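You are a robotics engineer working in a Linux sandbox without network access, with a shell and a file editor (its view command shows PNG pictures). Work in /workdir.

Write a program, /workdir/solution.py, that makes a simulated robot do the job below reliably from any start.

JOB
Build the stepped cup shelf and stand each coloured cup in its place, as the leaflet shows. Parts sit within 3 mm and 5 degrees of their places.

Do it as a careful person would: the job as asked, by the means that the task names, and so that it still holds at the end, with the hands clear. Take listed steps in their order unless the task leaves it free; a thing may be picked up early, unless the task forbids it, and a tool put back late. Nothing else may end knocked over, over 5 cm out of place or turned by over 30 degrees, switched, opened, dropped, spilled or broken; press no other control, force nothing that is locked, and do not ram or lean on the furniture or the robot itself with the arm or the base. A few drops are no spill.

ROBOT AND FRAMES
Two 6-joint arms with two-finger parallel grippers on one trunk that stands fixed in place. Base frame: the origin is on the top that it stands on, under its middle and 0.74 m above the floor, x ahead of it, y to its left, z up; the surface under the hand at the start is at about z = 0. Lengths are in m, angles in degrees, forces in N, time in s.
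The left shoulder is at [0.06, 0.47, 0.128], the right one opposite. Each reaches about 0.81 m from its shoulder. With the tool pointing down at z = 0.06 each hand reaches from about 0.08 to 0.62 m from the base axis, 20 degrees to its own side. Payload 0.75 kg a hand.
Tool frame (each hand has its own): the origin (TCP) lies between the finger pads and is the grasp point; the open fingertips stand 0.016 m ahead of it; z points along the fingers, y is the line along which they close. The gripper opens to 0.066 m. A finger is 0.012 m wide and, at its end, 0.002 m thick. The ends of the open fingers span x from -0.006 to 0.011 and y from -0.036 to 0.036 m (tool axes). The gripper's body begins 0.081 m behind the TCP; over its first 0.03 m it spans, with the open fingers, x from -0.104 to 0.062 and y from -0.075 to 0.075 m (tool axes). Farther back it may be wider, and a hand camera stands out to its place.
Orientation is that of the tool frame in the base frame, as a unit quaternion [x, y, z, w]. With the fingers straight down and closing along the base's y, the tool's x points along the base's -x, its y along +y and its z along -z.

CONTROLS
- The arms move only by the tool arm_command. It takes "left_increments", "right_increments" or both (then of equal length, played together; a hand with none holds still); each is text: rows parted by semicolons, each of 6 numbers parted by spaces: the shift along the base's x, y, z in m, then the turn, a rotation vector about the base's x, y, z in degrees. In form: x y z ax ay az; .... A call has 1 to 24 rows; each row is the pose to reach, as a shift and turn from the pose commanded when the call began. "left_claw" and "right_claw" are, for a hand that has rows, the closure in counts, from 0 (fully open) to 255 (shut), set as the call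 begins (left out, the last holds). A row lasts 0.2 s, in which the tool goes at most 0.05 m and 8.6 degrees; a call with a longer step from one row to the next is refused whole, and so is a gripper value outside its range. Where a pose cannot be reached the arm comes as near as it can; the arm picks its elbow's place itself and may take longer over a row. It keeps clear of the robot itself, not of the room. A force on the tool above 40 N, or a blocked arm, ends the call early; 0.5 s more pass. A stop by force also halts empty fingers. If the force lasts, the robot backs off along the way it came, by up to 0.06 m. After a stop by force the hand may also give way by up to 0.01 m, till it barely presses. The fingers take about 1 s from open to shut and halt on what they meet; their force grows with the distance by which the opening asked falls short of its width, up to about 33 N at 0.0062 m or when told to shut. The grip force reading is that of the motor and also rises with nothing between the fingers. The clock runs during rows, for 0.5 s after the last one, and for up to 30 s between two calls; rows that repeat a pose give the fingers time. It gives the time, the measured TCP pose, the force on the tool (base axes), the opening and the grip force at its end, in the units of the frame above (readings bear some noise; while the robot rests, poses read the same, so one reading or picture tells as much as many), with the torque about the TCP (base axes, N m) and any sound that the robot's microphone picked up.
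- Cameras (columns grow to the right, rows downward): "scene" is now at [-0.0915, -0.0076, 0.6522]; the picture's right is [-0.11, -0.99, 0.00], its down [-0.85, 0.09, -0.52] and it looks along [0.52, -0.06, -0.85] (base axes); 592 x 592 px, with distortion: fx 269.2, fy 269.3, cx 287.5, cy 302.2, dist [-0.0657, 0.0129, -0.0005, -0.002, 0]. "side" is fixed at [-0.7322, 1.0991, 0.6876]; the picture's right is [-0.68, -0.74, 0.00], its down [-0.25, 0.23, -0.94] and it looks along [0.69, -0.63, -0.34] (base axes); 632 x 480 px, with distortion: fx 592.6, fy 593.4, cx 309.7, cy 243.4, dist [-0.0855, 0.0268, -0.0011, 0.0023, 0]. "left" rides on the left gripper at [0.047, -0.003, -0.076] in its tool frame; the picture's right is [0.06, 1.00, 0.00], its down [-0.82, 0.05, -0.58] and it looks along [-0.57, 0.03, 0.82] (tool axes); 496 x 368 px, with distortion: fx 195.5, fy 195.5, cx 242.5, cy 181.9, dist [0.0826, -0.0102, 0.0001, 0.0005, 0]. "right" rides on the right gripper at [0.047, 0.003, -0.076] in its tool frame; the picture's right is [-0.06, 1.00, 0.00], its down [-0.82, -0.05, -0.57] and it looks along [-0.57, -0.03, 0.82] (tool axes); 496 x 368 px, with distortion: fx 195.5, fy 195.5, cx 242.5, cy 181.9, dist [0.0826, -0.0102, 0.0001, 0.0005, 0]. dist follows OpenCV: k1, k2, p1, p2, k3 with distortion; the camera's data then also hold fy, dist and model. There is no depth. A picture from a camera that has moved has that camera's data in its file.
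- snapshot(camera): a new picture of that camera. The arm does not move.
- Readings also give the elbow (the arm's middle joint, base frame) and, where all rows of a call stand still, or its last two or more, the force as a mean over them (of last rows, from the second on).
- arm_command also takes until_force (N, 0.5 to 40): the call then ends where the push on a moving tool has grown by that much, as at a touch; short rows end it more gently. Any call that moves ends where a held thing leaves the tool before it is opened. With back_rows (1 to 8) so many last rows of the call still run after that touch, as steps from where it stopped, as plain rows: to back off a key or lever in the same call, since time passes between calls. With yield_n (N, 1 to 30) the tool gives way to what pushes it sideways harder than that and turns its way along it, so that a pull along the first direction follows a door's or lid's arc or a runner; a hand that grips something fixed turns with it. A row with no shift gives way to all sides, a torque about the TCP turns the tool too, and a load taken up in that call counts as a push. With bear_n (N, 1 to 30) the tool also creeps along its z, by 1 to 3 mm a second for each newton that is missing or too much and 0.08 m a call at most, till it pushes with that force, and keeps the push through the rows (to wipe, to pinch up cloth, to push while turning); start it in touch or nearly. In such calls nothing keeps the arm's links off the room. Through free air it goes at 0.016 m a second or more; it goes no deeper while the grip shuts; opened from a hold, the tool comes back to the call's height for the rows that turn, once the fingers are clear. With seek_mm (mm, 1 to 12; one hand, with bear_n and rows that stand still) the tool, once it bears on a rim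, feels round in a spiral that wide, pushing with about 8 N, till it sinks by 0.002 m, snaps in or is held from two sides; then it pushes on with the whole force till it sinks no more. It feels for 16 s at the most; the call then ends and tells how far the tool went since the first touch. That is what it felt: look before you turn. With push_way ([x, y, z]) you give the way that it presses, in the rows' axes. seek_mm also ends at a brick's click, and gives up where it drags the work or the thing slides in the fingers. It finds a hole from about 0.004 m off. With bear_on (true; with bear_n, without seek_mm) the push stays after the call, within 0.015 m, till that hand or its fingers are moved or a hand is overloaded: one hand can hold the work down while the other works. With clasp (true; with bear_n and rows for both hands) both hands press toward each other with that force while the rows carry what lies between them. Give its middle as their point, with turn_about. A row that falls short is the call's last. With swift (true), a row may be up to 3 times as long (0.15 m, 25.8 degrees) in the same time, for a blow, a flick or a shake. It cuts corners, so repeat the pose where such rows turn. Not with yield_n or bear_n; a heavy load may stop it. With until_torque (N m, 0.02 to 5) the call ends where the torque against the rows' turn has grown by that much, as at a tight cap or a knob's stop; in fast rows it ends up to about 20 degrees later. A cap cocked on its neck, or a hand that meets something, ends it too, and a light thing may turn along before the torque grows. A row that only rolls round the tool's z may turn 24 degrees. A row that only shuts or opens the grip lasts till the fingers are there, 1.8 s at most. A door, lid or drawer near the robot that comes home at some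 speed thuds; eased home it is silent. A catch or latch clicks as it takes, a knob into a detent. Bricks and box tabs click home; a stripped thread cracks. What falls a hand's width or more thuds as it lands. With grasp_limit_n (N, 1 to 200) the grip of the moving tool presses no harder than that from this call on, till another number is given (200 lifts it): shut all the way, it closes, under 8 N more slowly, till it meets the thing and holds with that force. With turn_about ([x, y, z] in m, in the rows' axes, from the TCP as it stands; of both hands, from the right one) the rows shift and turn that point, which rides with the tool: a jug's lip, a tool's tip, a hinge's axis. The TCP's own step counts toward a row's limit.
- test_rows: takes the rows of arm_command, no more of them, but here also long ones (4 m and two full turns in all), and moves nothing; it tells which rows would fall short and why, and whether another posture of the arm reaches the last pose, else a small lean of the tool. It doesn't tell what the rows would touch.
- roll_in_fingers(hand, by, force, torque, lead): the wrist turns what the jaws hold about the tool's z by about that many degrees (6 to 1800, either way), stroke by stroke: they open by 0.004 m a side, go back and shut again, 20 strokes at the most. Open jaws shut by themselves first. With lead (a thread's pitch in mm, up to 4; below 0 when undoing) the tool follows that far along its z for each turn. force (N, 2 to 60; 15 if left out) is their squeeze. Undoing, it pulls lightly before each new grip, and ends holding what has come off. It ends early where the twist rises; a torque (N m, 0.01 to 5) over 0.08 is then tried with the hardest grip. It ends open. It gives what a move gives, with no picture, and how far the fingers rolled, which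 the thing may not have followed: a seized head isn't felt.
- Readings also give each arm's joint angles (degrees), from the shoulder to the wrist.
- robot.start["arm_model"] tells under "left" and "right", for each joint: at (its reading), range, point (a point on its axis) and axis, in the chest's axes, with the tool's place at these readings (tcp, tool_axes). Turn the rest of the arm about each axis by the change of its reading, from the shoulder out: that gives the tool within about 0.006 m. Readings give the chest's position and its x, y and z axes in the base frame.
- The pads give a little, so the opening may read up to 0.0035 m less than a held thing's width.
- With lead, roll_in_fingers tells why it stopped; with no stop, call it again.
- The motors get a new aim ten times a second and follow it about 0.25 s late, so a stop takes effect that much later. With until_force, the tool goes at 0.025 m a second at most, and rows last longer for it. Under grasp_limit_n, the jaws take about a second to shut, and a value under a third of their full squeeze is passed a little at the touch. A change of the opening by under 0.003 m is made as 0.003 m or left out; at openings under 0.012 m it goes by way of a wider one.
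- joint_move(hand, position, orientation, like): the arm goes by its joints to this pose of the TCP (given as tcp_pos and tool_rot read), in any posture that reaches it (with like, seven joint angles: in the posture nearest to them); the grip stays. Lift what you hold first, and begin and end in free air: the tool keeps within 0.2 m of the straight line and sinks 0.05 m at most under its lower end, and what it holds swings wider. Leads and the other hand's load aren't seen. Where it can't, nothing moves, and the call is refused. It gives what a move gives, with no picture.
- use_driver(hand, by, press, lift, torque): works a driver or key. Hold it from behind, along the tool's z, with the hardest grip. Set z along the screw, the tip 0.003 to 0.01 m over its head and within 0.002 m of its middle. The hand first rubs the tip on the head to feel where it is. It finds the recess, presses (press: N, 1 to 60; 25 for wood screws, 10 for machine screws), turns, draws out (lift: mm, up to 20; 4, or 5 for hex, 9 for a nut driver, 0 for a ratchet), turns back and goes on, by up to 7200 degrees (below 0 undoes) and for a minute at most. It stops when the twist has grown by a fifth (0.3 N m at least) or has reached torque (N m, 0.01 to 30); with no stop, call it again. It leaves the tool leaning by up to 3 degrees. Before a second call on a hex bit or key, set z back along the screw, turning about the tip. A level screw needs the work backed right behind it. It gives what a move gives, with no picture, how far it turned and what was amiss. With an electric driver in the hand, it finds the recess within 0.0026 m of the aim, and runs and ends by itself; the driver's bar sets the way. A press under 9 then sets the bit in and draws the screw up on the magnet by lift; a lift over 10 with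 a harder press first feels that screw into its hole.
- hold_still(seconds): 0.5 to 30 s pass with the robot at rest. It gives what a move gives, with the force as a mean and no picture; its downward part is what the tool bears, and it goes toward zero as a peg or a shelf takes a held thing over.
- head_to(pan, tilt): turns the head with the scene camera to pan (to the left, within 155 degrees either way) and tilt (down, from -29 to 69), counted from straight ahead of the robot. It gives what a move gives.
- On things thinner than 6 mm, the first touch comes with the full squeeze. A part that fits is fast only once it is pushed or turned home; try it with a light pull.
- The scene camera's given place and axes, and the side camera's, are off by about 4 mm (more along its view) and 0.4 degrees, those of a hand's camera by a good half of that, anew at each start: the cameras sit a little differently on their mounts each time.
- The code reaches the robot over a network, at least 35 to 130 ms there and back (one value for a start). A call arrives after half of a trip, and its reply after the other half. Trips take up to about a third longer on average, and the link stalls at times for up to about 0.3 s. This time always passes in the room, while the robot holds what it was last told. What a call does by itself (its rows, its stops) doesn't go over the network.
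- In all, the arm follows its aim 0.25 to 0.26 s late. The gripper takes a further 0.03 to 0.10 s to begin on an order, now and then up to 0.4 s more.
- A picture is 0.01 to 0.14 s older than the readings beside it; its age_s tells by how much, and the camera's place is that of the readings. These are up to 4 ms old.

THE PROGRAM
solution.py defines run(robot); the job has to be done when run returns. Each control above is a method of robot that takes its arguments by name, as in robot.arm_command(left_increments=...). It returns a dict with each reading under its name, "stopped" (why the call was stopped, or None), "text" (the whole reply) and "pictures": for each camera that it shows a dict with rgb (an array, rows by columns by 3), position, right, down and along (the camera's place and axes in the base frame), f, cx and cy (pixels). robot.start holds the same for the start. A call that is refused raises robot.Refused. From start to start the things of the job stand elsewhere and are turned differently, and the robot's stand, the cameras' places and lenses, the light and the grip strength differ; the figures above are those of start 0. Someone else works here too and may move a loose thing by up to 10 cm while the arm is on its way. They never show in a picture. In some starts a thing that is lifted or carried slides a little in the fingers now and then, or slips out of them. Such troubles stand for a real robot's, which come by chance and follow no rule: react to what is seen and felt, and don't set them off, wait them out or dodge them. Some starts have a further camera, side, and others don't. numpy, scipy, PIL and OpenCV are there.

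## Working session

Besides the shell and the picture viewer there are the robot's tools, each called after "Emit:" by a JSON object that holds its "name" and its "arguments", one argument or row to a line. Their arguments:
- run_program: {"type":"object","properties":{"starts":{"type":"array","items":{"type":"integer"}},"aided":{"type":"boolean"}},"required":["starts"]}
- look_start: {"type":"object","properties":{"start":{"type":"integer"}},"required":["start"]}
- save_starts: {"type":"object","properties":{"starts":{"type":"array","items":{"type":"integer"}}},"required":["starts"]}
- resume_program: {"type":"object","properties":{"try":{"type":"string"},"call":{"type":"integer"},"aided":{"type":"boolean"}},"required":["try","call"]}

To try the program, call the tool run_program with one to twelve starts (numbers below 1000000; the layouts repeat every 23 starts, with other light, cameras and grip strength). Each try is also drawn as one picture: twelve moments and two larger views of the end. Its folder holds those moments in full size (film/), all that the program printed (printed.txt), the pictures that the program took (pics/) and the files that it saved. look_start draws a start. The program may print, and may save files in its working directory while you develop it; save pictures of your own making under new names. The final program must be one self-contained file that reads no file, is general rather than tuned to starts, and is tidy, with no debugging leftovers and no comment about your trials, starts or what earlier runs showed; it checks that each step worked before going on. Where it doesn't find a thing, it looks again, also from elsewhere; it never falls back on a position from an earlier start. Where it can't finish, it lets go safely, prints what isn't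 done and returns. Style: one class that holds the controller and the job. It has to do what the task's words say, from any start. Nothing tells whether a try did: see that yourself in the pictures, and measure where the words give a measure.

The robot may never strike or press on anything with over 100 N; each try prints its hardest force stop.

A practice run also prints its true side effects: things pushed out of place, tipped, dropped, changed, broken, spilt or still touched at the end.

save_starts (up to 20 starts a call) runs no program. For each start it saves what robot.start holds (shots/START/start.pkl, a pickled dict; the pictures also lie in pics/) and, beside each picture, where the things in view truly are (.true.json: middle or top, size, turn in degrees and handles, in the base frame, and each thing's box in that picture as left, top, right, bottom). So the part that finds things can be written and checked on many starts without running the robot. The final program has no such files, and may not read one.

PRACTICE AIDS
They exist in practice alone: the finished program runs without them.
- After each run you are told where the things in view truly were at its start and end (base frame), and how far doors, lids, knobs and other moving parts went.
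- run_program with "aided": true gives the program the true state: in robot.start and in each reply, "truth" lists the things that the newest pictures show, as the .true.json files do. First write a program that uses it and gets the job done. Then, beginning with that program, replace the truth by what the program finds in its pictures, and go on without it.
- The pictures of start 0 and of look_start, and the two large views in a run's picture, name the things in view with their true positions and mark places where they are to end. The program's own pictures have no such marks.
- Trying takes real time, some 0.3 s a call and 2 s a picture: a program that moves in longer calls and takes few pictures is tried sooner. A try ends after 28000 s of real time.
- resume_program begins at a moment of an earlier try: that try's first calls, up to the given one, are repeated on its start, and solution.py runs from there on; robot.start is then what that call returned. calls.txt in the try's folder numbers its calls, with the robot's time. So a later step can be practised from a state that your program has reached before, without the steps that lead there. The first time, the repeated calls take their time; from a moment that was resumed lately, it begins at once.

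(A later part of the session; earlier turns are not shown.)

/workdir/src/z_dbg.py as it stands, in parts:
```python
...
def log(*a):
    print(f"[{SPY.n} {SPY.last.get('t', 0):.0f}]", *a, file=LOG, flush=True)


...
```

View /workdir/runs/013_start0/film.png

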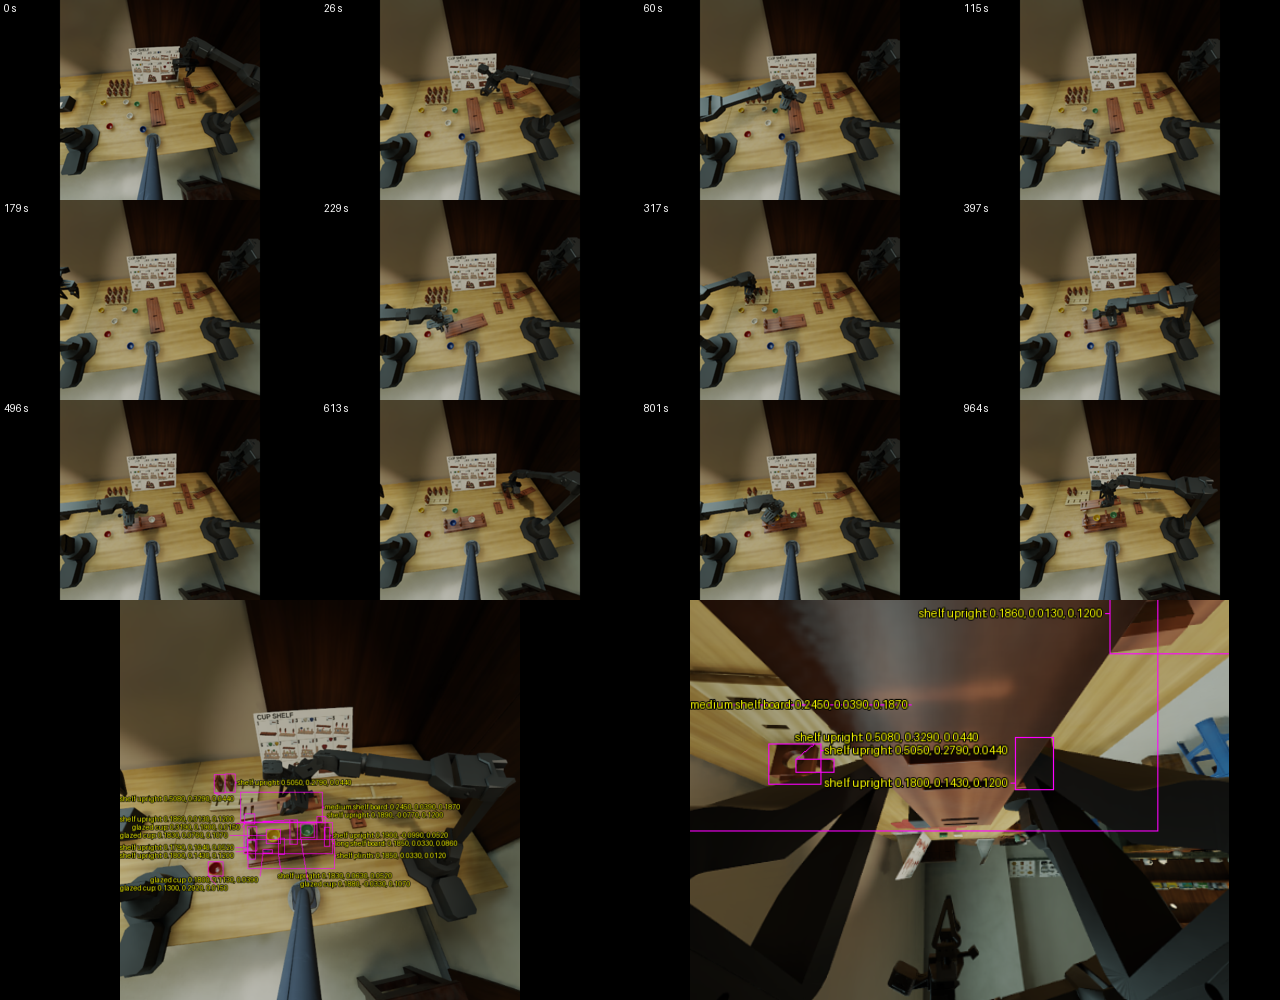

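```bash
cd /workdir && ls runs/013_start0 | head -8; wc runs/013_start0/log.txt; head -150 runs/013_start0/log.txt | cut -c1-170
```

```text
calls.pkl
calls.txt
film
film.png
log.txt
o0006.jpg
o0009.jpg
o0011.jpg
 1068 12238 61205 runs/013_start0/log.txt
[3 8]   travel left [280. 480. 300.] room 168
[5 15]   travel right [ 280. -480.  300.] room 168
[6 15]    fit leaflet 1 m0.79 n119 [ 9.6 -5.2 10.1  0.2  0.3  2.8]
[6 15]    fit leaflet 1 m0.79 n119 [ 21.7 -22.5  10.6   0.2   0.4   2.6]
[6 15]    fit leaflet 1 m0.79 n119 [-0.2 -0.   0.3  0.1  0.1  0.1]
[6 15]    fit leaflet 1 m0.27 n48 [ 1.  -0.  -1.2 -0.   0.7 -0. ]
[6 15]    fit plinth 1 m0.55 n83 [-1.5  0.7  2.4 -0.  -0.1 -0.9]
[6 15]    fit plinth 1 m0.12 n65 [-3.8  2.9 -1.4  0.  -0.1 -5.5]
[6 15]    fit plinth 1 m0.54 n84 [-0.1  0.1  0.2  0.  -0.   0. ]
[6 15]    fit plinth 1 m0.53 n85 [ 0.1 -0.1  0.1 -0.   0.   0. ]
[6 15]    fit plinth 1 m0.53 n85 [ 0.1 -0.1  0.1 -0.   0.   0. ]
[6 15]    fit plinth 1 m0.54 n84 [-0.1  0.1  0.2  0.  -0.   0. ]
[6 15]    fit long 1 m0.59 n52 [ 1.3 -0.9 -0.4 -0.8  0.6 -0.1]
[6 15]    fit long 1 m0.32 n48 [-1.3  1.7  1.5  2.   0.  -1. ]
[6 15]    fit long 1 m0.27 n52 [-1.1  1.5 -0.   1.1 -1.6  1.5]
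[6 15]    fit long 1 m0.57 n51 [-0.6 -1.8  0.9 -1.   0.5 -0.2]
[6 15]    fit long 1 m0.58 n49 [ 0.  -0.1 -0.   0.   0.  -0. ]
[6 15]    fit long 1 m0.60 n47 [ 0.   0.2  0.  -0.  -0.  -0. ]
[6 15]    fit long 1 m0.60 n47 [ 0.   0.2  0.  -0.  -0.  -0. ]
[6 15]    fit long 1 m0.58 n49 [ 0.  -0.1 -0.   0.   0.  -0. ]
[6 15]    fit upright 8 m0.44 n168 [-1.9  3.7  1.   0.  -0.3 -1.2]
[6 15]    fit upright 1 m0.43 n22 [-0.6 -0.1 -0.1 -0.  -0.   0. ]
[6 15]    fit upright 1 m0.45 n21 [ 0.4  0.1 -0.1 -0.   0.   0. ]
[6 15]    fit medium 1 m0.56 n39 [ 0.2  1.1 -1.3  1.9 -2.1  0.2]
[6 15]    fit medium 1 m0.56 n39 [ 0.2  1.1 -1.3  1.9 -2.1  0.2]
[6 15]    fit medium 1 m0.53 n44 [-2.4  2.   2.3  2.1 -2.4  0.3]
[6 15]    fit medium 1 m0.56 n40 [ 0.   0.1 -0.1  0.   0.   0. ]
[6 15]    fit medium 1 m0.39 n43 [-0.2  0.1 -0.1 -0.   0.  -0. ]
[6 15]    fit medium 1 m0.39 n43 [-0.2  0.1 -0.1 -0.   0.  -0. ]
[6 15]    fit medium 1 m0.56 n40 [ 0.   0.1 -0.1  0.   0.   0. ]
[6 15]    fit short 1 m0.70 n32 [-0.1  1.8 -1.5 -0.6  0.5 -0.3]
[6 15]    fit short 1 m0.70 n32 [ 0.  0. -0. -0.  0. -0.]
[6 15]    fit short 1 m0.64 n33 [ 0.  -0.1 -0.   0.  -0.   0. ]
[6 15]    fit blue 1 m0.61 n13 [ 1.5 -1.7  0.1  0.   0.  -0. ]
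[6 15]    fit blue 1 m0.62 n13 [ 0. -0. -0. -0.  0.  0.]
[6 15]    fit blue 1 m0.62 n14 [-0.1  0.1  0.  -0.  -0.   0. ]
[6 15]    fit red 1 m0.57 n13 [-0.8 -0.7 -0.1 -0.   0.   0. ]
[6 15]    fit red 1 m0.56 n13 [-0.1 -0.1 -0.1  0.   0.   0. ]
[6 15]    fit red 1 m0.58 n12 [ 0.3 -0.1 -0.1  0.   0.  -0. ]
[6 15]    fit green 1 m0.44 n9 [-1.5 -1.1 -0.6  0.   0.   0. ]
[6 15]    fit green 1 m0.48 n11 [-0.4  0.2 -0.2 -0.   0.   0. ]
[6 15]    fit green 1 m0.43 n10 [ 0.1  0.1 -0.1 -0.  -0.  -0. ]
[6 15]    fit yellow 1 m0.45 n12 [ 2.2 -0.1  0.3  0.   0.   0. ]
[6 15]    fit yellow 1 m0.44 n12 [ 0.1 -0.   0.   0.   0.   0. ]
[6 15]    fit yellow 1 m0.42 n8 [ 0.4 -0.2 -0.1  0.   0.  -0. ]
[6 15]    fit white 1 m0.48 n10 [ 1.5 -1.   0.1  0.  -0.   0. ]
[6 15]    fit white 1 m0.48 n10 [-1.9  1.9 -0.   0.  -0.  -0. ]
[6 15]    fit white 1 m0.05 n16 [ 1.   2.3  0.8 -0.  -0.   0. ]
[6 15]    fit white 1 m0.04 n15 [-0.2  0.1  0.  -0.  -0.   0. ]
[6 15]    fit white 1 m0.48 n10 [ 0. -0.  0.  0. -0.  0.]
[6 15]    fit white 1 m0.51 n10 [-0. -0.  0. -0.  0. -0.]
[6 15]    fit white 1 m0.48 n10 [-1.9  1.9 -0.   0.  -0.  -0. ]
[6 15]    fit white 1 m0.05 n16 [ 1.   2.3  0.8 -0.  -0.   0. ]
[6 15]    fit white 1 m0.04 n15 [-0.2  0.1  0.  -0.  -0.   0. ]
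[6 15]    fit white 1 m0.04 n15 [-0.2  0.1  0.  -0.  -0.   0. ]
[6 15]    fit white 1 m0.46 n10 [-0.   0.1  0.   0.  -0.  -0. ]
[6 15]    fit white 1 m0.47 n11 [-0.1  0.4 -0.  -0.   0.  -0. ]
[8 28]   travel right [245.3 -53.6 220. ] room 163
[9 28]    fit fingers 1 m0.66 n61 [ 3.5  0.8 -2.6  0.  -0.  -0. ]
[9 28]    fit plinth 1 m0.43 n84 [ 13.4 -22.6  -7.7  -2.5  -0.7   2.6]
[9 28]    fit short 1 m0.00 n0 
[9 28]   look right shelf True off [ 0.3 -0.3 -0.3  0.9 -1.2  1.5] fix [-0.3 -0.1 -0.4  0.1 -0.  -0. ] w65.9
[9 28]    plinth true-est [-5.4 -2.3 -2.4 -1.6]
[10 32]   travel right [254.  -61.6 159.5] room 109
[11 32]    fit fingers 1 m0.58 n61 [ 3.5  0.9 -2.3 -0.   0.  -0. ]
[11 32]    fit plinth 1 m0.63 n214 [-2.3  0.  -0.9 -0.7 -0.5 -0.7]
[11 32]    fit short 1 m0.66 n46 [ 6.7 -4.  -0.4 -1.1  0.1  1.3]
[11 32]    fit blue 1 m0.00 n0 
[11 32]    fit green 1 m0.33 n14 [ 1.2 -3.3 -0.2 -0.   0.  -0. ]
[11 32]    fit white 1 m0.29 n52 [-1.1 -4.3  1.3  0.5  0.2  0. ]
[11 32]   look right shelf True off [ 0.2 -0.4 -0.4  1.9 -1.5  1.3] fix [-0.5  0.1  0.1 -0.1 -0.1 -0.1] w65.9
[11 32]    plinth true-est [-1.  -6.1 -2.4 -0.9]
[13 39]   travel right [249.1 -58.4 130. ] room 77
[14 39]    fit fingers 1 m0.73 n62 [ 3.6  0.7 -2.7  0.   0.   0. ]
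[14 39]    fit plinth 1 m0.53 n274 [-0.1  0.3  0.8  0.5 -0.1 -0.2]
[14 39]    fit long 1 m0.00 n0 
[14 39]    fit short 1 m0.00 n0 
[14 39]    fit blue 1 m0.00 n0 
[14 39]    fit green 1 m0.42 n18 [ 0.8 -4.  -0.6  0.   0.  -0. ]
[14 39]   look right shelf True off [ 0.2 -0.4 -0.4  1.7 -1.1  1.4] fix [ 0.2  0.   0.3 -0.1  0.1 -0.1] w65.9
[14 39]    plinth true-est [-0.4 -4.3 -2.4 -0.7]
[14 39]    fit plinth 1 m0.54 n271 [-0.  -0.  -0.   0.1 -0.  -0. ]
[14 39]    fit plinth 1 m0.52 n273 [ 0.4  0.  -0.  -0.   0.2 -0.1]
[14 39]    fit plinth 1 m0.52 n273 [ 0.4  0.  -0.  -0.   0.2 -0.1]
[14 39]    fit plinth 1 m0.54 n271 [-0.  -0.  -0.   0.1 -0.  -0. ]
[16 48]   travel right [ 280. -480.  300.] room 74
[18 55]   travel left [250. -23. 220.] room 133
[19 55]    fit fingers 1 m0.57 n61 [ 2.2 -0.6 -1.5 -0.  -0.  -0. ]
[19 55]    fit plinth 1 m0.74 n86 [-6.1 -3.2 -2.5 -0.2  2.2  0. ]
[19 55]    fit upright 8 m0.00 n0 
[19 55]    fit blue 1 m0.00 n0 
[19 55]    fit green 1 m0.00 n0 
[19 55]    fit white 1 m0.00 n0 
[19 55]    fit white 1 m0.00 n0 
[19 55]   look left shelf True off [-0.3 -0.2 -0.   1.9 -0.3  0.4] fix [ 0.1 -0.1 -0.1 -0.  -0.   0. ] w65.9
[19 55]    plinth true-est [-4.3 -2.2 -2.4  0. ]
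[20 60]   travel left [254.1 -25.1 159.9] room 106
[21 60]    fit fingers 1 m0.78 n60 [ 2.2 -0.6 -1.4 -0.  -0.  -0. ]
[21 60]    fit plinth 1 m0.64 n218 [-2.4  0.1  1.2 -0.1  0.5 -0.2]
[21 60]    fit upright 8 m0.00 n0 
[21 60]    fit blue 1 m0.00 n0 
[21 60]    fit green 1 m0.00 n0 
[21 60]    fit white 1 m0.00 n0 
[21 60]    fit white 1 m0.00 n0 
[21 60]   look left shelf True off [-0.5 -0.1  0.   2.4 -0.5 -0.2] fix [ 0.2  0.3  0.2 -0.1  0.1  0. ] w65.9
[21 60]    plinth true-est [-4.1 -2.3 -2.4 -0.1]
[23 68]   travel left [253.4 -24.9 130.1] room 77
[24 68]    fit fingers 1 m0.69 n60 [ 2.2 -0.5 -1.3  0.   0.  -0. ]
[24 68]    fit plinth 1 m0.62 n156 [ 1.1  0.3  0.1 -0.4 -0.2  0. ]
[24 68]    fit upright 8 m0.00 n0 
[24 68]    fit short 1 m0.63 n50 [ 0.6 -4.9 -1.8  0.9 -0.4 -1.5]
[24 68]    fit blue 1 m0.00 n0 
[24 68]    fit green 1 m0.00 n0 
[24 68]    fit white 1 m0.00 n0 
[24 68]    fit white 1 m0.00 n0 
[24 68]   look left shelf True off [-0.6 -0.1 -0.1  2.5 -0.1 -0.3] fix [ 0.2 -0.4  0.1 -0.1  0.2 -0. ] w65.9
[24 68]    plinth true-est [-3.5 -3.3 -2.4 -0.1]
[24 68]    fit plinth 1 m0.62 n154 [ 0.  -0.1 -0.2 -0.2 -0.   0. ]
[24 68]    fit plinth 1 m0.19 n148 [-0.2  0.1 -0.2  0.2  0.   0. ]
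[24 68]    fit plinth 1 m0.19 n148 [-0.2  0.1 -0.2  0.2  0.   0. ]
[24 68]    fit plinth 1 m0.62 n154 [ 0.  -0.1 -0.2 -0.2 -0.   0. ]
[24 68] ===== slide_plinth cpu 9
[24 68] PICK blue left lean 0 ease 1.00 [82.5 70.3 15.6]
[26 103]   travel left [84.3 72.1 75.6] room 29
[27 103]    fit plinth 1 m0.33 n182 [ 2.3 -1.7 -1.3  0.3 -0.5 -0.1]
[27 103]    fit red 1 m0.41 n10 [ 7.9 -2.   0.2 -0.  -0.  -0. ]
[27 103]    fit green 1 m0.00 n0 
[27 103]    fit white 1 m0.29 n30 [ 7.7 -6.8  1.3  0.1 -0.2 -0. ]
[27 103]   look left shelf True off [-0.5 -0.2 -0.1  2.2 -0.2 -0. ] fix [ 0.   1.5 -1.6 -0.1  0.2 -0.1] w65.9
[27 103]    plinth true-est [-4.2 -2.3 -2.4 -0.1]
[27 103]    fit blue 1 m0.72 n114 [-1.  -7.6  5.8 -0.2  0.6 -0. ]
[27 103]    fit blue 1 m0.71 n123 [-0.   0.1  0.2  0.   0.1  0. ]
[27 103]    fit blue 1 m0.71 n123 [ 0.  -0.1  0.1 -0.  -0.1  0. ]
[28 104]   settle 1 [ 1.1 -1.3]
[29 105]   follow 1 miss [ 1.7 -0.4] F [-0.1 -1.   1.7]
[30 108]   claw (0, 14) w38.5 f 12.0
[31 109]   follow 1 miss [1.3 0. ] F [ 0.3 -0.2 -3.6]
[31 109] PUT blue
[32 114]   travel left [ 44.4 138.8  58.9] room 23
[33 114]    fit blue 1 m0.66 n109 [ 0.9 -0.1 -2.4 -0.4 -2.2  0. ]
[33 114]    fit plinth 1 m0.51 n57 [-0.4 -1.9  0.5 -0.1 -0.  -0.2]
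[33 114]    fit red 1 m0.00 n0 
[33 114]    fit green 1 m0.41 n17 [ 6.  -7.2  1.3 -0.1 -0.1 -0. ]
[33 114]    fit white 1 m0.14 n13 [-0.9  5.  -0.1 -0.  -0.  -0. ]
[33 114]   look left shelf True off [-0.5 -0.2 -0.   2.2 -0.2 -0.1] fix [ 0.4  0.6 -0.1 -0.1  0.  -0.1] w38.9
[33 114]    plinth true-est [-4.3 -2.1 -2.4 -0.1]
[33 114]    held true-est [-3.7 -2.8 -3.1] yaw 158/-14.9 tilt 1/2.4
[36 117]   settle 3 [ 0.3 -0.6]
[37 118]   follow 1 miss [2.1 3.2] F [-0.3  0.   9.3]
[38 121]   claw (66,) w65.9 f 0.1
```

```bash
cd /workdir && cat > lg.sh <<'E'
#!/bin/bash
# lg.sh run from to [pattern to drop]
d=$(ls -d runs/$1* | head -1)
awk -v a=$2 -v b=$3 '{n=substr($1,2)+0; if(n>=a&&n<=b)print}' $d/log.txt | grep -v " n0 $" | grep -Ev "${4:-zzzz}" | sed -E 's/^\[([0-9]+) [0-9]+\]/\1/; s/ +/ /g; s/\[ /[/g; s/ \]/]/g; s/-0\.( |\])/0\1/g; s/\.( |\])/\1/g' | cut -c1-150
E
chmod +x lg.sh; ./lg.sh 013 38 175 "fit (red|green|yellow|short|upright 8|upright 7|upright 6|long|medium)|plinth true"
```

```text
38 claw (66,) w65.9 f 0.1
39 follow 1 miss [0.9 1.3] F [0.4 -0.2 -3.1]
39 ===== slide_plinth cpu 38
39 PICK white left lean 10 ease 1.00 [193.1 166.9 15.5]
40 travel left [194.1 166.7 75.8] room 27
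41 fit plinth 1 m0.50 n62 [-0.4 -0.9 -0.3 0 0 -0.1]
41 fit white 1 m0.33 n24 [1.1 -9.5 0.9 0 -0.2 0]
41 look left shelf True off [-0.4 -0.2 0 2.2 -0.2 -0.1] fix [0 0.4 -0.2 0 0 -0.1] w65.9
41 fit white 1 m0.52 n107 [6.4 -7.3 4.5 0.4 0.1 0]
41 fit white 1 m0.50 n110 [-0.1 0 0.1 0 0 0]
41 fit white 1 m0.53 n103 [0 0 0 0 0 0]
43 settle 2 [0.6 1]
44 follow 1 miss [0.9 -1.6] F [-0.3 -1.5 1.9]
45 claw (0, 14) w38.5 f 12.3
46 follow 1 miss [2.5 1.4] F [-0.9 -0.5 -4]
46 PUT white
47 travel left [220.4 259.9 57] room 51
48 fit white 1 m0.34 n95 [-2.1 -0.2 0.7 -0.4 2.1 0]
48 fit white 1 m0.45 n13 [-1 -9.9 0.6 0.1 -0.1 0]
48 look left shelf None off [-0.4 -0.2 0 2.2 -0.2 -0.1] fix [0 0 0 0 0 0] w38.5
48 held true-est [-88.4 35 -33.1] yaw -81/-14.9 tilt 0/2.6
51 settle 3 [0.6 0.4]
52 follow 1 miss [2.3 0.6] F [1.9 -1.7 7.4]
53 claw (66,) w63.7 f 0.1
54 follow 1 miss [1.3 0.6] F [-0.1 -0.6 -3.6]
54 ===== slide_plinth cpu 67
56 travel left [280 480 300] room 32
58 travel right [404.3 -35.8 71.1] room 28
59 fit plinth 1 m0.60 n199 [-0.2 0.8 0.9 0.7 -0.1 0.2]
59 fit white 1 m0.19 n18 [-1.4 -5.2 -0.7 0 0 0]
59 look right shelf True off [-0.2 -0.3 -0.4 1.4 -0.8 2] fix [0.4 -0.2 0.2 -0.1 0.2 0] w65.9
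60 claw (19.5,) w19.4 f 0.1
64 settle 4 [0.6 -0.4]
65 follow 1 miss [0.8 2.5] F [0.5 1.5 1.6]
66 claw (0,) w13.3 f 32.7
68 follow 12 miss [7.7 -2.1] F [3.5 2.5 -2.5]
69 claw (17,) w17.3 f 0.0
70 follow 1 miss [1 -0.5] F [-0.3 0.3 -2.9]
71 claw (66,) w65.9 f 0.1
72 fit plinth 1 m0.49 n173 [0.4 -29 -0.2 -0.8 -0.4 10.2]
72 look right shelf True off [-0.1 -0.3 -0.3 1.1 -1.2 2.5] fix [-1.5 0.1 0.5 -0.3 -0.4 0.3] w65.9
72 ===== slide_plinth cpu 69
74 travel right [280 -480 300] room 59
76 travel left [154.2 171.1 68.5] room 29
77 fit plinth 1 m0.64 n186 [-3.7 -6.8 2.5 -0.2 0.2 0.7]
77 fit white 1 m0.35 n22 [-1.3 -11.5 0.2 0 -0.1 0]
77 fit white 1 m0.39 n22 [5.1 -1 0.5 0 -0.1 0]
77 look left shelf True off [-0.5 -0.1 0.1 2.3 -0.5 -0.3] fix [-1.2 -0.9 1.9 0.1 -0.1 0] w65.9
78 claw (19.5,) w19.4 f 0.0
79 settle 1 [0.6 -0.5]
80 follow 1 miss [1 -0.4] F [-0.9 -1.2 2.2]
81 claw (0,) w13.3 f 32.5
82 follow 12 miss [2.1 -0.8] F [-1 3 -3.4]
83 claw (17,) w17.3 f 0.1
84 follow 1 miss [0.6 1.8] F [1 -0.7 -2.4]
85 claw (66,) w65.9 f 0.0
86 fit plinth 1 m0.60 n267 [-0.5 3.4 1.2 -0.2 0.2 1.2]
86 fit white 1 m0.38 n30 [-2.4 -11.2 0.3 0 -0.1 0]
86 look left shelf True off [-0.5 -0.1 0.2 2.4 -0.7 -0.3] fix [0 -0.2 1.1 0.1 -0.1 0] w65.9
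86 ===== slide_plinth cpu 71
86 ===== make_room cpu 71
86 ===== build_in 0 cpu 76
86 PICK upright left lean 20 ease 0.64 [417.3 185.6 44.2]
88 travel left [417 185.5 110.6] room 18
89 fit white 1 m0.50 n122 [3.2 0.4 2.9 0 0.2 0]
89 fit white 1 m0.26 n32 [1.1 0.9 0.9 -0.2 0.5 0]
89 look left shelf None off [-0.5 -0.1 0.2 2.4 -0.7 -0.3] fix [0 0 0 0 0 0] w65.9
89 fit upright 1 m0.54 n144 [0.2 0.1 -0.2 0.1 -0.2 0.3]
89 fit upright 1 m0.55 n144 [0 0 0 0 0 0]
89 fit upright 1 m0.55 n145 [0 0 0 0 0 0]
91 settle 2 [0.9 0.6]
92 follow 1 miss [1.1 1.9] F [1 -0.5 2.9]
93 claw (0, 200) w56.9 f 32.2
94 follow 1 miss [0.6 0.1] F [0.6 0.4 -4.2]
94 PUT upright
96 travel left [182.8 167.9 104.3] room 24
97 fit upright 1 m0.45 n210 [0 0.1 0.4 0.5 -0.9 0]
97 fit plinth 1 m0.47 n281 [2 -0.8 -0.1 0.1 -0.5 -0.1]
97 fit blue 1 m0.52 n76 [1.4 2.6 2.8 0.8 0 0]
97 fit white 1 m0.37 n62 [-5.7 2 0.3 -0.1 0.5 0]
97 look left shelf True off [-0.5 0 0.1 2.4 -0.5 -0.4] fix [0.4 0.3 -1.1 0 0.3 -0.1] w56.9
97 held true-est [3 -3.5 -1.9] yaw 92/-87.6 tilt 1/0.5
99 settle 2 [0.7 1]
100 follow 1 miss [2.6 5.4] F [-1.5 4.6 15.3]
101 claw (66,) w65.9 f 0.1
102 follow 1 miss [1.5 0.7] F [0.5 -0.1 -4.2]
103 fit plinth 1 m0.42 n283 [0.7 -0.4 0.6 0 -0.3 -0.2]
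103 fit blue 1 m0.56 n90 [0 -0.6 -0.3 0 0.1 0]
103 fit white 1 m0.37 n67 [-0.4 -0.3 0 0.1 0 0]
103 look left shelf True off [-0.6 0 0 2.5 -0.4 -0.4] fix [0.1 0.2 -0.1 0 0.2 -0.1] w65.9
103 fit upright 1 m0.38 n157 [-2.4 -0.5 -1.9 -0.4 0.8 0.2]
103 SITS upright True (array([-0.2, -1 , -0.5]), array([0.2, 0.4]), np.float64(0.42417285400567817))
103 ===== build_in 1 cpu 79
103 PICK upright left lean 20 ease 0.64 [419.8 238.3 44.6]
105 travel left [419.8 238.6 111] room 18
106 fit plinth 2 m0.34 n84 [0.9 -3.8 2.1 -0.4 0 -0.1]
106 fit white 1 m0.51 n53 [9.7 2.6 0.4 0.8 -0.6 -0.1]
106 look left shelf True off [-0.5 0.2 -0.2 2.5 -0.5 -0.3] fix [0.6 1.3 0.2 -0.3 0 0] w65.9
106 fit upright 1 m0.50 n147 [0.3 -0.2 -0.5 -0.1 0.2 0.2]
106 fit upright 1 m0.50 n149 [0 0 -0.1 0 0 0]
106 fit upright 1 m0.50 n148 [0 0 0 0 0 0]
107 settle 1 [0.6 -0.3]
108 follow 1 miss [2 1.9] F [1.3 -1.5 2.4]
109 claw (0, 200) w56.9 f 33.1
110 follow 1 miss [1.8 0.1] F [-0.1 0.1 -3.4]
110 PUT upright
112 travel left [186.3 64.5 105] room 25
113 fit upright 1 m0.39 n209 [-1.3 0.1 1.3 0.5 -0.3 -0.6]
113 fit plinth 2 m0.64 n68 [-0.1 1.2 0.6 0.3 0 0]
113 look left shelf True off [-0.5 0.2 -0.2 2.4 -0.4 -0.4] fix [-0.1 -0.4 0.3 0.2 0 -0.1] w56.9
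113 held true-est [0.9 -3.2 -1.5] yaw -88/-88.7 tilt 1/0.5
117 settle 4 [0.6 -0.8]
118 follow 1 miss [1.9 5] F [-1.9 4.1 10.3]
119 claw (66,) w65.9 f 0.1
120 follow 1 miss [2.2 0.3] F [-0.9 0.7 -4.1]
121 fit plinth 2 m0.60 n159 [-2.1 0.3 2.1 -0.2 -0.1 0]
121 look left shelf True off [-0.5 0.4 -0.2 2.4 -0.5 -0.3] fix [-0.8 -0.3 1.7 -0.1 0.1 0.1] w65.9
121 fit upright 1 m0.40 n153 [-0.1 -0.2 -2 -0.3 -1.8 -0.1]
121 SITS upright True (array([2.3, -0.5, -1.1]), array([-2.1, 0.5]), np.float64(-0.18055624377650237))
121 ===== build_in 2 cpu 80
121 PICK upright left lean 20 ease 0.64 [424.4 285.9 42.9]
123 travel left [424.2 286.3 109.3] room 18
124 look left shelf None off [-0.5 0.4 -0.2 2.4 -0.5 -0.3] fix [0 0 0 0 0 0] w65.9
124 fit upright 1 m0.52 n145 [0.2 0.1 -0.2 0 -0.1 0.4]
124 fit upright 1 m0.52 n145 [0 0 0 0 0 0]
124 fit upright 1 m0.50 n142 [0 0 0 -0.1 0 0]
128 settle 4 [0.9 -0.2]
129 follow 1 miss [0.2 0.9] F [0.7 -1.2 2.5]
130 claw (0, 200) w56.9 f 33.4
131 follow 1 miss [1.5 1.2] F [-1.2 -0.7 -4.3]
131 PUT upright
133 travel left [192.9 -97.9 103.4] room 25
134 fit upright 1 m0.45 n206 [0.2 0.1 -3.5 0.4 -0.3 -0.1]
134 fit plinth 3 m0.69 n85 [-0.1 0.7 1.3 0.1 0 0.2]
134 look left shelf True off [-0.5 0.5 -0.2 2.4 -0.5 -0.3] fix [0.1 -0.4 0.6 0.1 0 0.1] w56.9
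134 held true-est [0 -4.4 0.9] yaw 92/-88.2 tilt 0/0.4
137 settle 3 [0.5 0.2]
138 follow 1 miss [0.4 3.4] F [0.8 -0.8 5]
139 claw (66,) w65.9 f 0.0
140 follow 1 miss [0.8 -1.9] F [0.6 0.3 -3.7]
141 fit plinth 3 m0.53 n63 [-0.6 0.7 1.2 -0.1 0.1 -0.1]
141 look left shelf True off [-0.5 0.5 -0.3 2.4 -0.5 -0.4] fix [-0.1 -0.3 0.7 -0.1 -0.1 0] w65.9
141 fit upright 1 m0.42 n149 [1.2 0.1 -1.6 -0.3 -0.3 0.5]
141 SITS upright True (array([1.4, -0.2, -2.2]), array([-0.5, 0.2]), np.float64(0.5170074471225922))
141 ===== build_in 3 cpu 82
141 PICK white left lean 0 ease 0.50 [221.3 258.3 14.1]
143 travel left [221.5 256.3 74.1] room 18
144 fit plinth 4 m0.45 n294 [0.7 -1 -0.8 0.1 0 0]
144 fit white 1 m0.43 n20 [-8.3 0 -0.2 -0.1 0 0]
144 look left shelf True off [-0.5 0.6 -0.4 2.4 -0.5 -0.4] fix [0.4 0.4 -0.7 0.1 0.1 0] w65.9
144 fit white 1 m0.67 n121 [2.6 3 2.9 0 0.4 0]
144 fit white 1 m0.67 n120 [0 0 0.1 0 0 0]
144 fit white 1 m0.67 n119 [0 0 0.1 0 0 0]
145 settle 1 [1.3 -1.7]
146 follow 1 miss [1.1 -3] F [0.8 0 1.8]
147 claw (0, 14) w38.5 f 12.2
148 follow 1 miss [2.5 0.6] F [0.2 -0.7 -3.7]
148 PUT white
150 travel left [190.7 -18.6 80.4] room 34
151 fit white 1 m0.47 n97 [-3.8 0 2.3 0 4.5 0]
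151 fit plinth 4 m0.40 n160 [0.2 0.6 -0.6 -0.2 -0.1 -0.2]
151 look left shelf True off [-0.6 0.5 -0.4 2.5 -0.5 -0.6] fix [0.2 -0.3 -0.3 -0.1 0.1 -0.1] w38.9
151 held true-est [-49.3 -2.1 -65.8] yaw -88/-72.4 tilt 0/4.5
152 settle 1 [0.6 0.1]
153 follow 1 miss [2.4 5.2] F [-0.9 0 5.9]
154 claw (66,) w65.5 f 0.1
155 follow 1 miss [0.7 0.1] F [-0.7 -0.7 -3.6]
156 fit plinth 4 m0.54 n235 [0.7 0.2 -0.3 -0.2 0 -0.1]
156 look left shelf True off [-0.6 0.5 -0.4 2.6 -0.5 -0.6] fix [0.5 -0.1 -0.2 -0.1 0 0] w65.5
156 fit white 1 m0.72 n117 [3.1 -0.3 -1.7 0 0.4 0]
156 SITS white False (array([5 , 0.1, 1.5]), array([-0.4, 0]), np.float64(15.01812700935344))
156 ===== build_in 3 cpu 83
156 PICK white right lean 0 ease 0.50 [191.1 -23 41]
158 travel left [280 480 300] room 27
160 travel right [190.9 -20 101] room 28
161 fit plinth 4 m0.51 n300 [-1.7 -0.3 0 0 -0.2 0.1]
161 look right shelf True off [-0.3 -0.6 0.1 1.2 -1.3 1.7] fix [0.7 0 0.1 0 -0.1 0] w65.9
161 fit white 1 m0.44 n108 [-3.4 -1.1 1.9 -0.4 -0.3 0]
161 fit white 1 m0.45 n108 [0 0 0 0 0 0]
161 fit white 1 m0.43 n106 [0 0 0.1 0 0 0]
166 settle 5 [1.1 0.1]
167 follow 1 miss [2.1 -0.7] F [-0.5 1.7 2.1]
168 claw (0, 14) w37.4 f 12.7
168 TROUBLE the fingers have missed the white part
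169 claw (66,) w65.9 f 0.1
170 follow 1 miss [0.9 -1.2] F [0.8 1 -2.6]
170 ===== build_in 3 cpu 85
170 PICK white left lean 0 ease 0.50 [192.3 -26.3 43]
172 travel right [280 -480 300] room 25
174 travel left [190.1 -24.4 103] room 28
175 fit plinth 4 m0.45 n346 [-1.3 -0.6 0.2 -0.1 0.2 0.1]
175 fit blue 1 m0.46 n19 [4.4 -6.6 -0.9 0 -0.1 0]
175 look left shelf True off [-0.6 0.5 -0.3 2.6 -0.5 -0.6] fix [0.5 0.2 0.2 -0.1 0.2 0] w65.5
175 fit white 1 m0.59 n114 [2.5 -0.4 -0.8 -0.3 -0.1 0]
175 fit white 1 m0.59 n114 [0 0 0 0 0 0]
175 fit white 1 m0.60 n114 [0 0 0 0 0 0]
```

```bash
cd /workdir && ./lg.sh 013 176 600 "fit (red|green|yellow|short|upright [2-8]|plinth|white|blue)|plinth true|look|travel|claw|settle|follow 1.*F \[.* -[2-4]\.?[0-9]?\]" | awk '!(/fit/ && $1==p){print} {if(/fit/)p=$1}' | head -130
```

```text
177 follow 1 miss [1 2.8] F [0.3 -1.8 2.1]
179 follow 1 miss [1 -1] F [0.1 -0.5 -4]
179 PUT white
183 held true-est [-49 -4.2 -60.9] yaw -88/62.6 tilt 0/2.4
189 follow 1 miss [1.2 1.5] F [0 -0.5 4.9]
192 SITS white True (array([1.6, 0.1, 2.2]), array([-0.3, 0.2]), np.float64(150.0857666345409))
192 ===== build_in 4 cpu 88
192 PICK blue left lean 0 ease 0.50 [40.9 139.9 19.3]
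198 follow 1 miss [1.5 -1.3] F [1.2 0 2.8]
200 PUT blue
203 held true-est [3.2 -3.9 1.9] yaw -78/91.7 tilt 1/3.9
207 follow 1 miss [0.9 0.8] F [-0.4 0.7 4.1]
210 SITS blue False (array([2 , 0 , 1.3]), array([0.3, 0]), np.float64(179.70654739677045))
210 ===== build_in 4 cpu 90
210 PICK blue left lean 0 ease 0.50 [185.6 113.2 40.8]
215 follow 1 miss [0.5 0] F [0.6 -0.8 2.4]
217 PUT blue
220 held true-est [2 -4.7 0.4] yaw 88/77.7 tilt 0/2.7
226 follow 1 miss [0.5 1.1] F [0 -0.2 4.4]
229 SITS blue False (array([1.7, -0.9, 1.4]), array([0.1, 0.2]), np.float64(165.12278091029285))
229 ===== build_in 4 cpu 93
229 PICK blue left lean 0 ease 0.50 [184.3 113.3 40.9]
234 follow 1 miss [1.1 -0.2] F [1.8 -0.2 1.9]
236 PUT blue
239 held true-est [2.9 -5.2 1.8] yaw -122/77.9 tilt 1/3.9
245 follow 1 miss [0.8 0.4] F [0.4 -0.8 3.7]
248 SITS blue False (array([2 , -0.5, 1.2]), array([0.1, -0.1]), np.float64(164.74620440221148))
248 ===== build_in 4 cpu 96
248 PICK blue left lean 0 ease 0.50 [184.7 113 40.7]
252 follow 1 miss [1.3 -0.1] F [-0.1 -1.9 1.9]
254 PUT blue
256 held true-est [1.9 -4.4 1.5] yaw -105/77.9 tilt 1/4.0
261 follow 1 miss [0.1 1.1] F [1.3 -1.3 3.2]
264 SITS blue False (array([2.6, -1.2, 1.6]), array([0.2, -0.1]), np.float64(165.07324168237247))
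264 ===== build_in 4 cpu 98
264 PICK blue left lean 0 ease 0.50 [183.9 112.3 41.1]
270 follow 1 miss [0.6 1.7] F [0.3 -1.5 2.5]
272 follow 1 miss [0.6 1.7] F [-0.4 0.6 -4]
272 PUT blue
274 held true-est [0.2 -4.2 0.6] yaw -90/-87.4 tilt 1/2.7
276 follow 1 miss [0.9 1.6] F [0.8 -0.2 7.1]
279 SITS blue True (array([-0.1, -1.3, 1.6]), array([0.9, 0.5]), np.float64(-0.012178436643318484))
279 ===== build_in 5 cpu 101
279 PICK long right lean 0 ease 0.84 [400.8 -356 11.6]
284 fit medium 1 m0.22 n102 [-9.4 -1.1 1.4 0.5 0.1 -0.1]
287 follow 1 miss [0.9 0.2] F [1.4 0.2 2.2]
289 follow 1 miss [0.4 -0.7] F [0.8 -0.9 -5.3]
289 PUT long
292 fit long 1 m0.58 n260 [1.3 0.4 -4.8 -0.2 0.3 0.3]
292 held true-est [1.1 -4.8 2] yaw -87/-87.3 tilt 0/0.3
295 follow 1 miss [0.7 3.1] F [1.5 5.7 8.9]
298 fit long 1 m0.56 n217 [0.6 -0.5 -1.6 0.7 -0.1 0.3]
298 SITS long True (array([0.7, -0.5, -2.5]), array([-0.1, -0.6]), np.float64(0.2572171786172413))
298 ===== build_in 6 cpu 103
298 PICK upright left lean 20 ease 1.00 [503.2 183 42]
303 fit upright 1 m0.44 n150 [0.2 0 -0.2 -0.2 -0.1 -0.2]
305 follow 1 miss [0.7 2.8] F [1.6 -1.7 1.5]
307 PUT upright
310 fit upright 1 m0.44 n208 [-1 0 0.5 0 -1.1 0.1]
310 held true-est [1.3 -4.4 -0.9] yaw -88/-87.3 tilt 0/0.7
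316 follow 1 miss [3.5 4.4] F [0.2 0.9 10.5]
319 fit upright 1 m0.37 n151 [-2 0.1 -1.1 -0.3 0.2 -0.4]
319 SITS upright True (array([0.9, -0.3, -0.8]), array([-0.7, 0.4]), np.float64(-0.29223053495782453))
319 ===== build_in 7 cpu 105
319 PICK upright left lean 10 ease 1.00 [506.3 231.4 41.2]
322 fit upright 1 m0.43 n130 [0.1 0 -0.2 0 -0.1 0.1]
325 follow 1 miss [1.2 2.6] F [0.3 -0.8 2.3]
327 PUT upright
330 fit upright 1 m0.41 n200 [-0.5 0.2 0 -0.4 1.4 -0.2]
330 held true-est [0.6 -5.1 -0.3] yaw -87/-87.5 tilt 1/1.4
334 follow 1 miss [2.3 4] F [0.6 -2.9 10]
337 fit upright 1 m0.46 n137 [-1 0 -0.6 -0.1 -0.2 0.2]
337 SITS upright True (array([1.3, 0.1, -0.6]), array([-0.8, 0]), np.float64(0.007171740198884269))
337 ===== build_in 8 cpu 106
337 PICK upright left lean 20 ease 0.64 [425.1 337.1 41]
340 fit upright 1 m0.51 n145 [0.3 0.1 -0.2 0.1 -0.2 0.5]
342 follow 1 miss [1.2 -0.7] F [1.6 0.4 2.7]
344 PUT upright
347 fit upright 1 m0.47 n200 [-0.9 0.1 -12 -0.2 0.9 -0.1]
347 held true-est [1.9 -6.2 -0.9] yaw 92/-87.4 tilt 0/0.8
350 follow 1 miss [2.1 5] F [0.4 -2.9 6.6]
353 fit upright 1 m0.46 n164 [-0.7 -0.1 -0.9 -0.1 -0.2 0.4]
353 SITS upright True (array([1.2, -0.5, 0.1]), array([-0.6, 0.1]), np.float64(0.2995956309647453))
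353 ===== build_in 9 cpu 108
353 PICK green left lean 0 ease 0.50 [293.6 106.2 19]
358 follow 1 miss [1.2 0.5] F [2.4 -0.7 2.4]
360 PUT green
363 held true-est [2 -5.6 0.2] yaw 153/-87.7 tilt 1/3.3
369 follow 1 miss [1.3 1.7] F [-0.9 2 2.9]
372 SITS green True (array([-0.1, 1.2, 1.8]), array([0.8, -0.2]), np.float64(0.19979081246458985))
372 ===== build_in 10 cpu 110
372 PICK yellow left lean 0 ease 0.50 [338 377.6 17.4]
379 follow 1 miss [1.4 -1.5] F [0.6 0.2 2.6]
381 PUT yellow
384 held true-est [-0.8 -3.5 -4] yaw -26/47.4 tilt 1/5.9
388 follow 1 miss [2.5 4.2] F [-0.6 1.5 7.3]
391 SITS yellow False (array([-1.3, 3.7, 1.4]), array([-0.7, 0.8]), np.float64(135.38237759016158))
391 ===== build_in 10 cpu 112
391 PICK yellow left lean 0 ease 0.50 [191.8 80.9 108.9]
399 follow 1 miss [3.2 0.4] F [0.5 -1.7 3.5]
401 PUT yellow
403 held true-est [-1.3 -3 -4.4] yaw -24/63.0 tilt 2/3.5
407 follow 1 miss [3.7 5.2] F [0.3 1 9.8]
410 SITS yellow False (array([-1.6, 3.2, 1.5]), array([-0.1, 0.1]), np.float64(150.43240165475873))
410 ===== build_in 10 cpu 114
410 PICK yellow left lean 0 ease 0.50 [190.9 81 109]
416 follow 1 miss [0.5 -0.5] F [0.5 -1 2.6]
418 PUT yellow
421 held true-est [5.3 -5 -4.4] yaw 180/-87.0 tilt 1/5.4
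426 follow 1 miss [2.9 4.9] F [-0.1 -0.5 8.3]
429 SITS yellow False (array([5 , -0.3, 1.8]), array([-0.5, 0.2]), np.float64(-0.14533437283727405))
429 ===== build_in 10 cpu 116
429 PICK yellow left lean 0 ease 0.50 [187.6 73.5 109.3]
434 follow 1 miss [1.7 0] F [1 -0.5 2.1]
436 PUT yellow
439 held true-est [2.4 -4.8 -0.8] yaw 59/-57.3 tilt 1/0.8
441 follow 1 miss [0.7 2.9] F [0.8 -1.9 7.4]
444 SITS yellow True (array([0.7, -0.2, 1.5]), array([0.4, 0.3]), np.float64(29.99971458636618))
444 ===== build_in 11 cpu 119
444 PICK medium right lean 30 ease 0.65 [406.9 -540.1 10.7]
449 fit medium 1 m0.57 n202 [-9 -3 3.3 2.2 -0.1 0.5]
451 follow 1 miss [1.3 -0.4] F [1 -0.1 2.3]
453 follow 1 miss [2 -1.6] F [-0.1 0.6 -5.3]
453 PUT medium
456 fit medium 1 m0.66 n200 [0 0.3 0.1 0.1 0 0.3]
456 held true-est [0.7 -6 -3.6] yaw -87/-87.1 tilt 0/0.2
461 follow 1 miss [8.4 18.3] F [0.4 2.5 15.1]
464 fit medium 1 m0.69 n189 [0.1 0 0.4 0 -1.6 -0.1]
464 held true-est [0.2 -6.2 -3.9] yaw -88/-88.0 tilt 2/2.2
467 follow 1 miss [7 18.2] F [0.4 1.3 14]
```

```bash
cd /workdir && cat mm.py; ls runs/013_start0/o*.jpg | tr '\n' ' ' | sed 's/runs.013_start0.o0//g; s/.jpg//g'; d=runs/013_start0; python3 mm.py v/a.jpg 2 0.8 $d/o0113.jpg $d/o0121.jpg $d/o0151.jpg $d/o0156.jpg
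```

```text
import sys
from PIL import Image, ImageDraw
o,cols,s=sys.argv[1],int(sys.argv[2]),float(sys.argv[3]); F=sys.argv[4:]
I=[Image.open(f).convert('RGB') for f in F]; I=[i.resize((int(i.width*s),int(i.height*s)),Image.BICUBIC) for i in I]
w=max(i.width for i in I);h=max(i.height for i in I)
M=Image.new('RGB',(w*cols,h*((len(I)+cols-1)//cols)))
for k,i in enumerate(I):
    ImageDraw.Draw(i).text((4,4),F[k].split('/')[-1],fill=(255,255,0)); M.paste(i,((k%cols)*w,(k//cols)*h))
M.save(o)
006 009 011 014 019 021 024 027 033 041 048 059 072 077 086 089 097 103 106 113 121 124 134 141 144 151 156 161 175 183 192 195 203 210 213 220 229 232 239 248 250 256 264 267 274 279 284 292 298 303 310 319 322 330 337 340 347 353 356 363 372 375 384 391 393 403 410 412 421 429 432 439 444 449 456 464 470 479 487 
```

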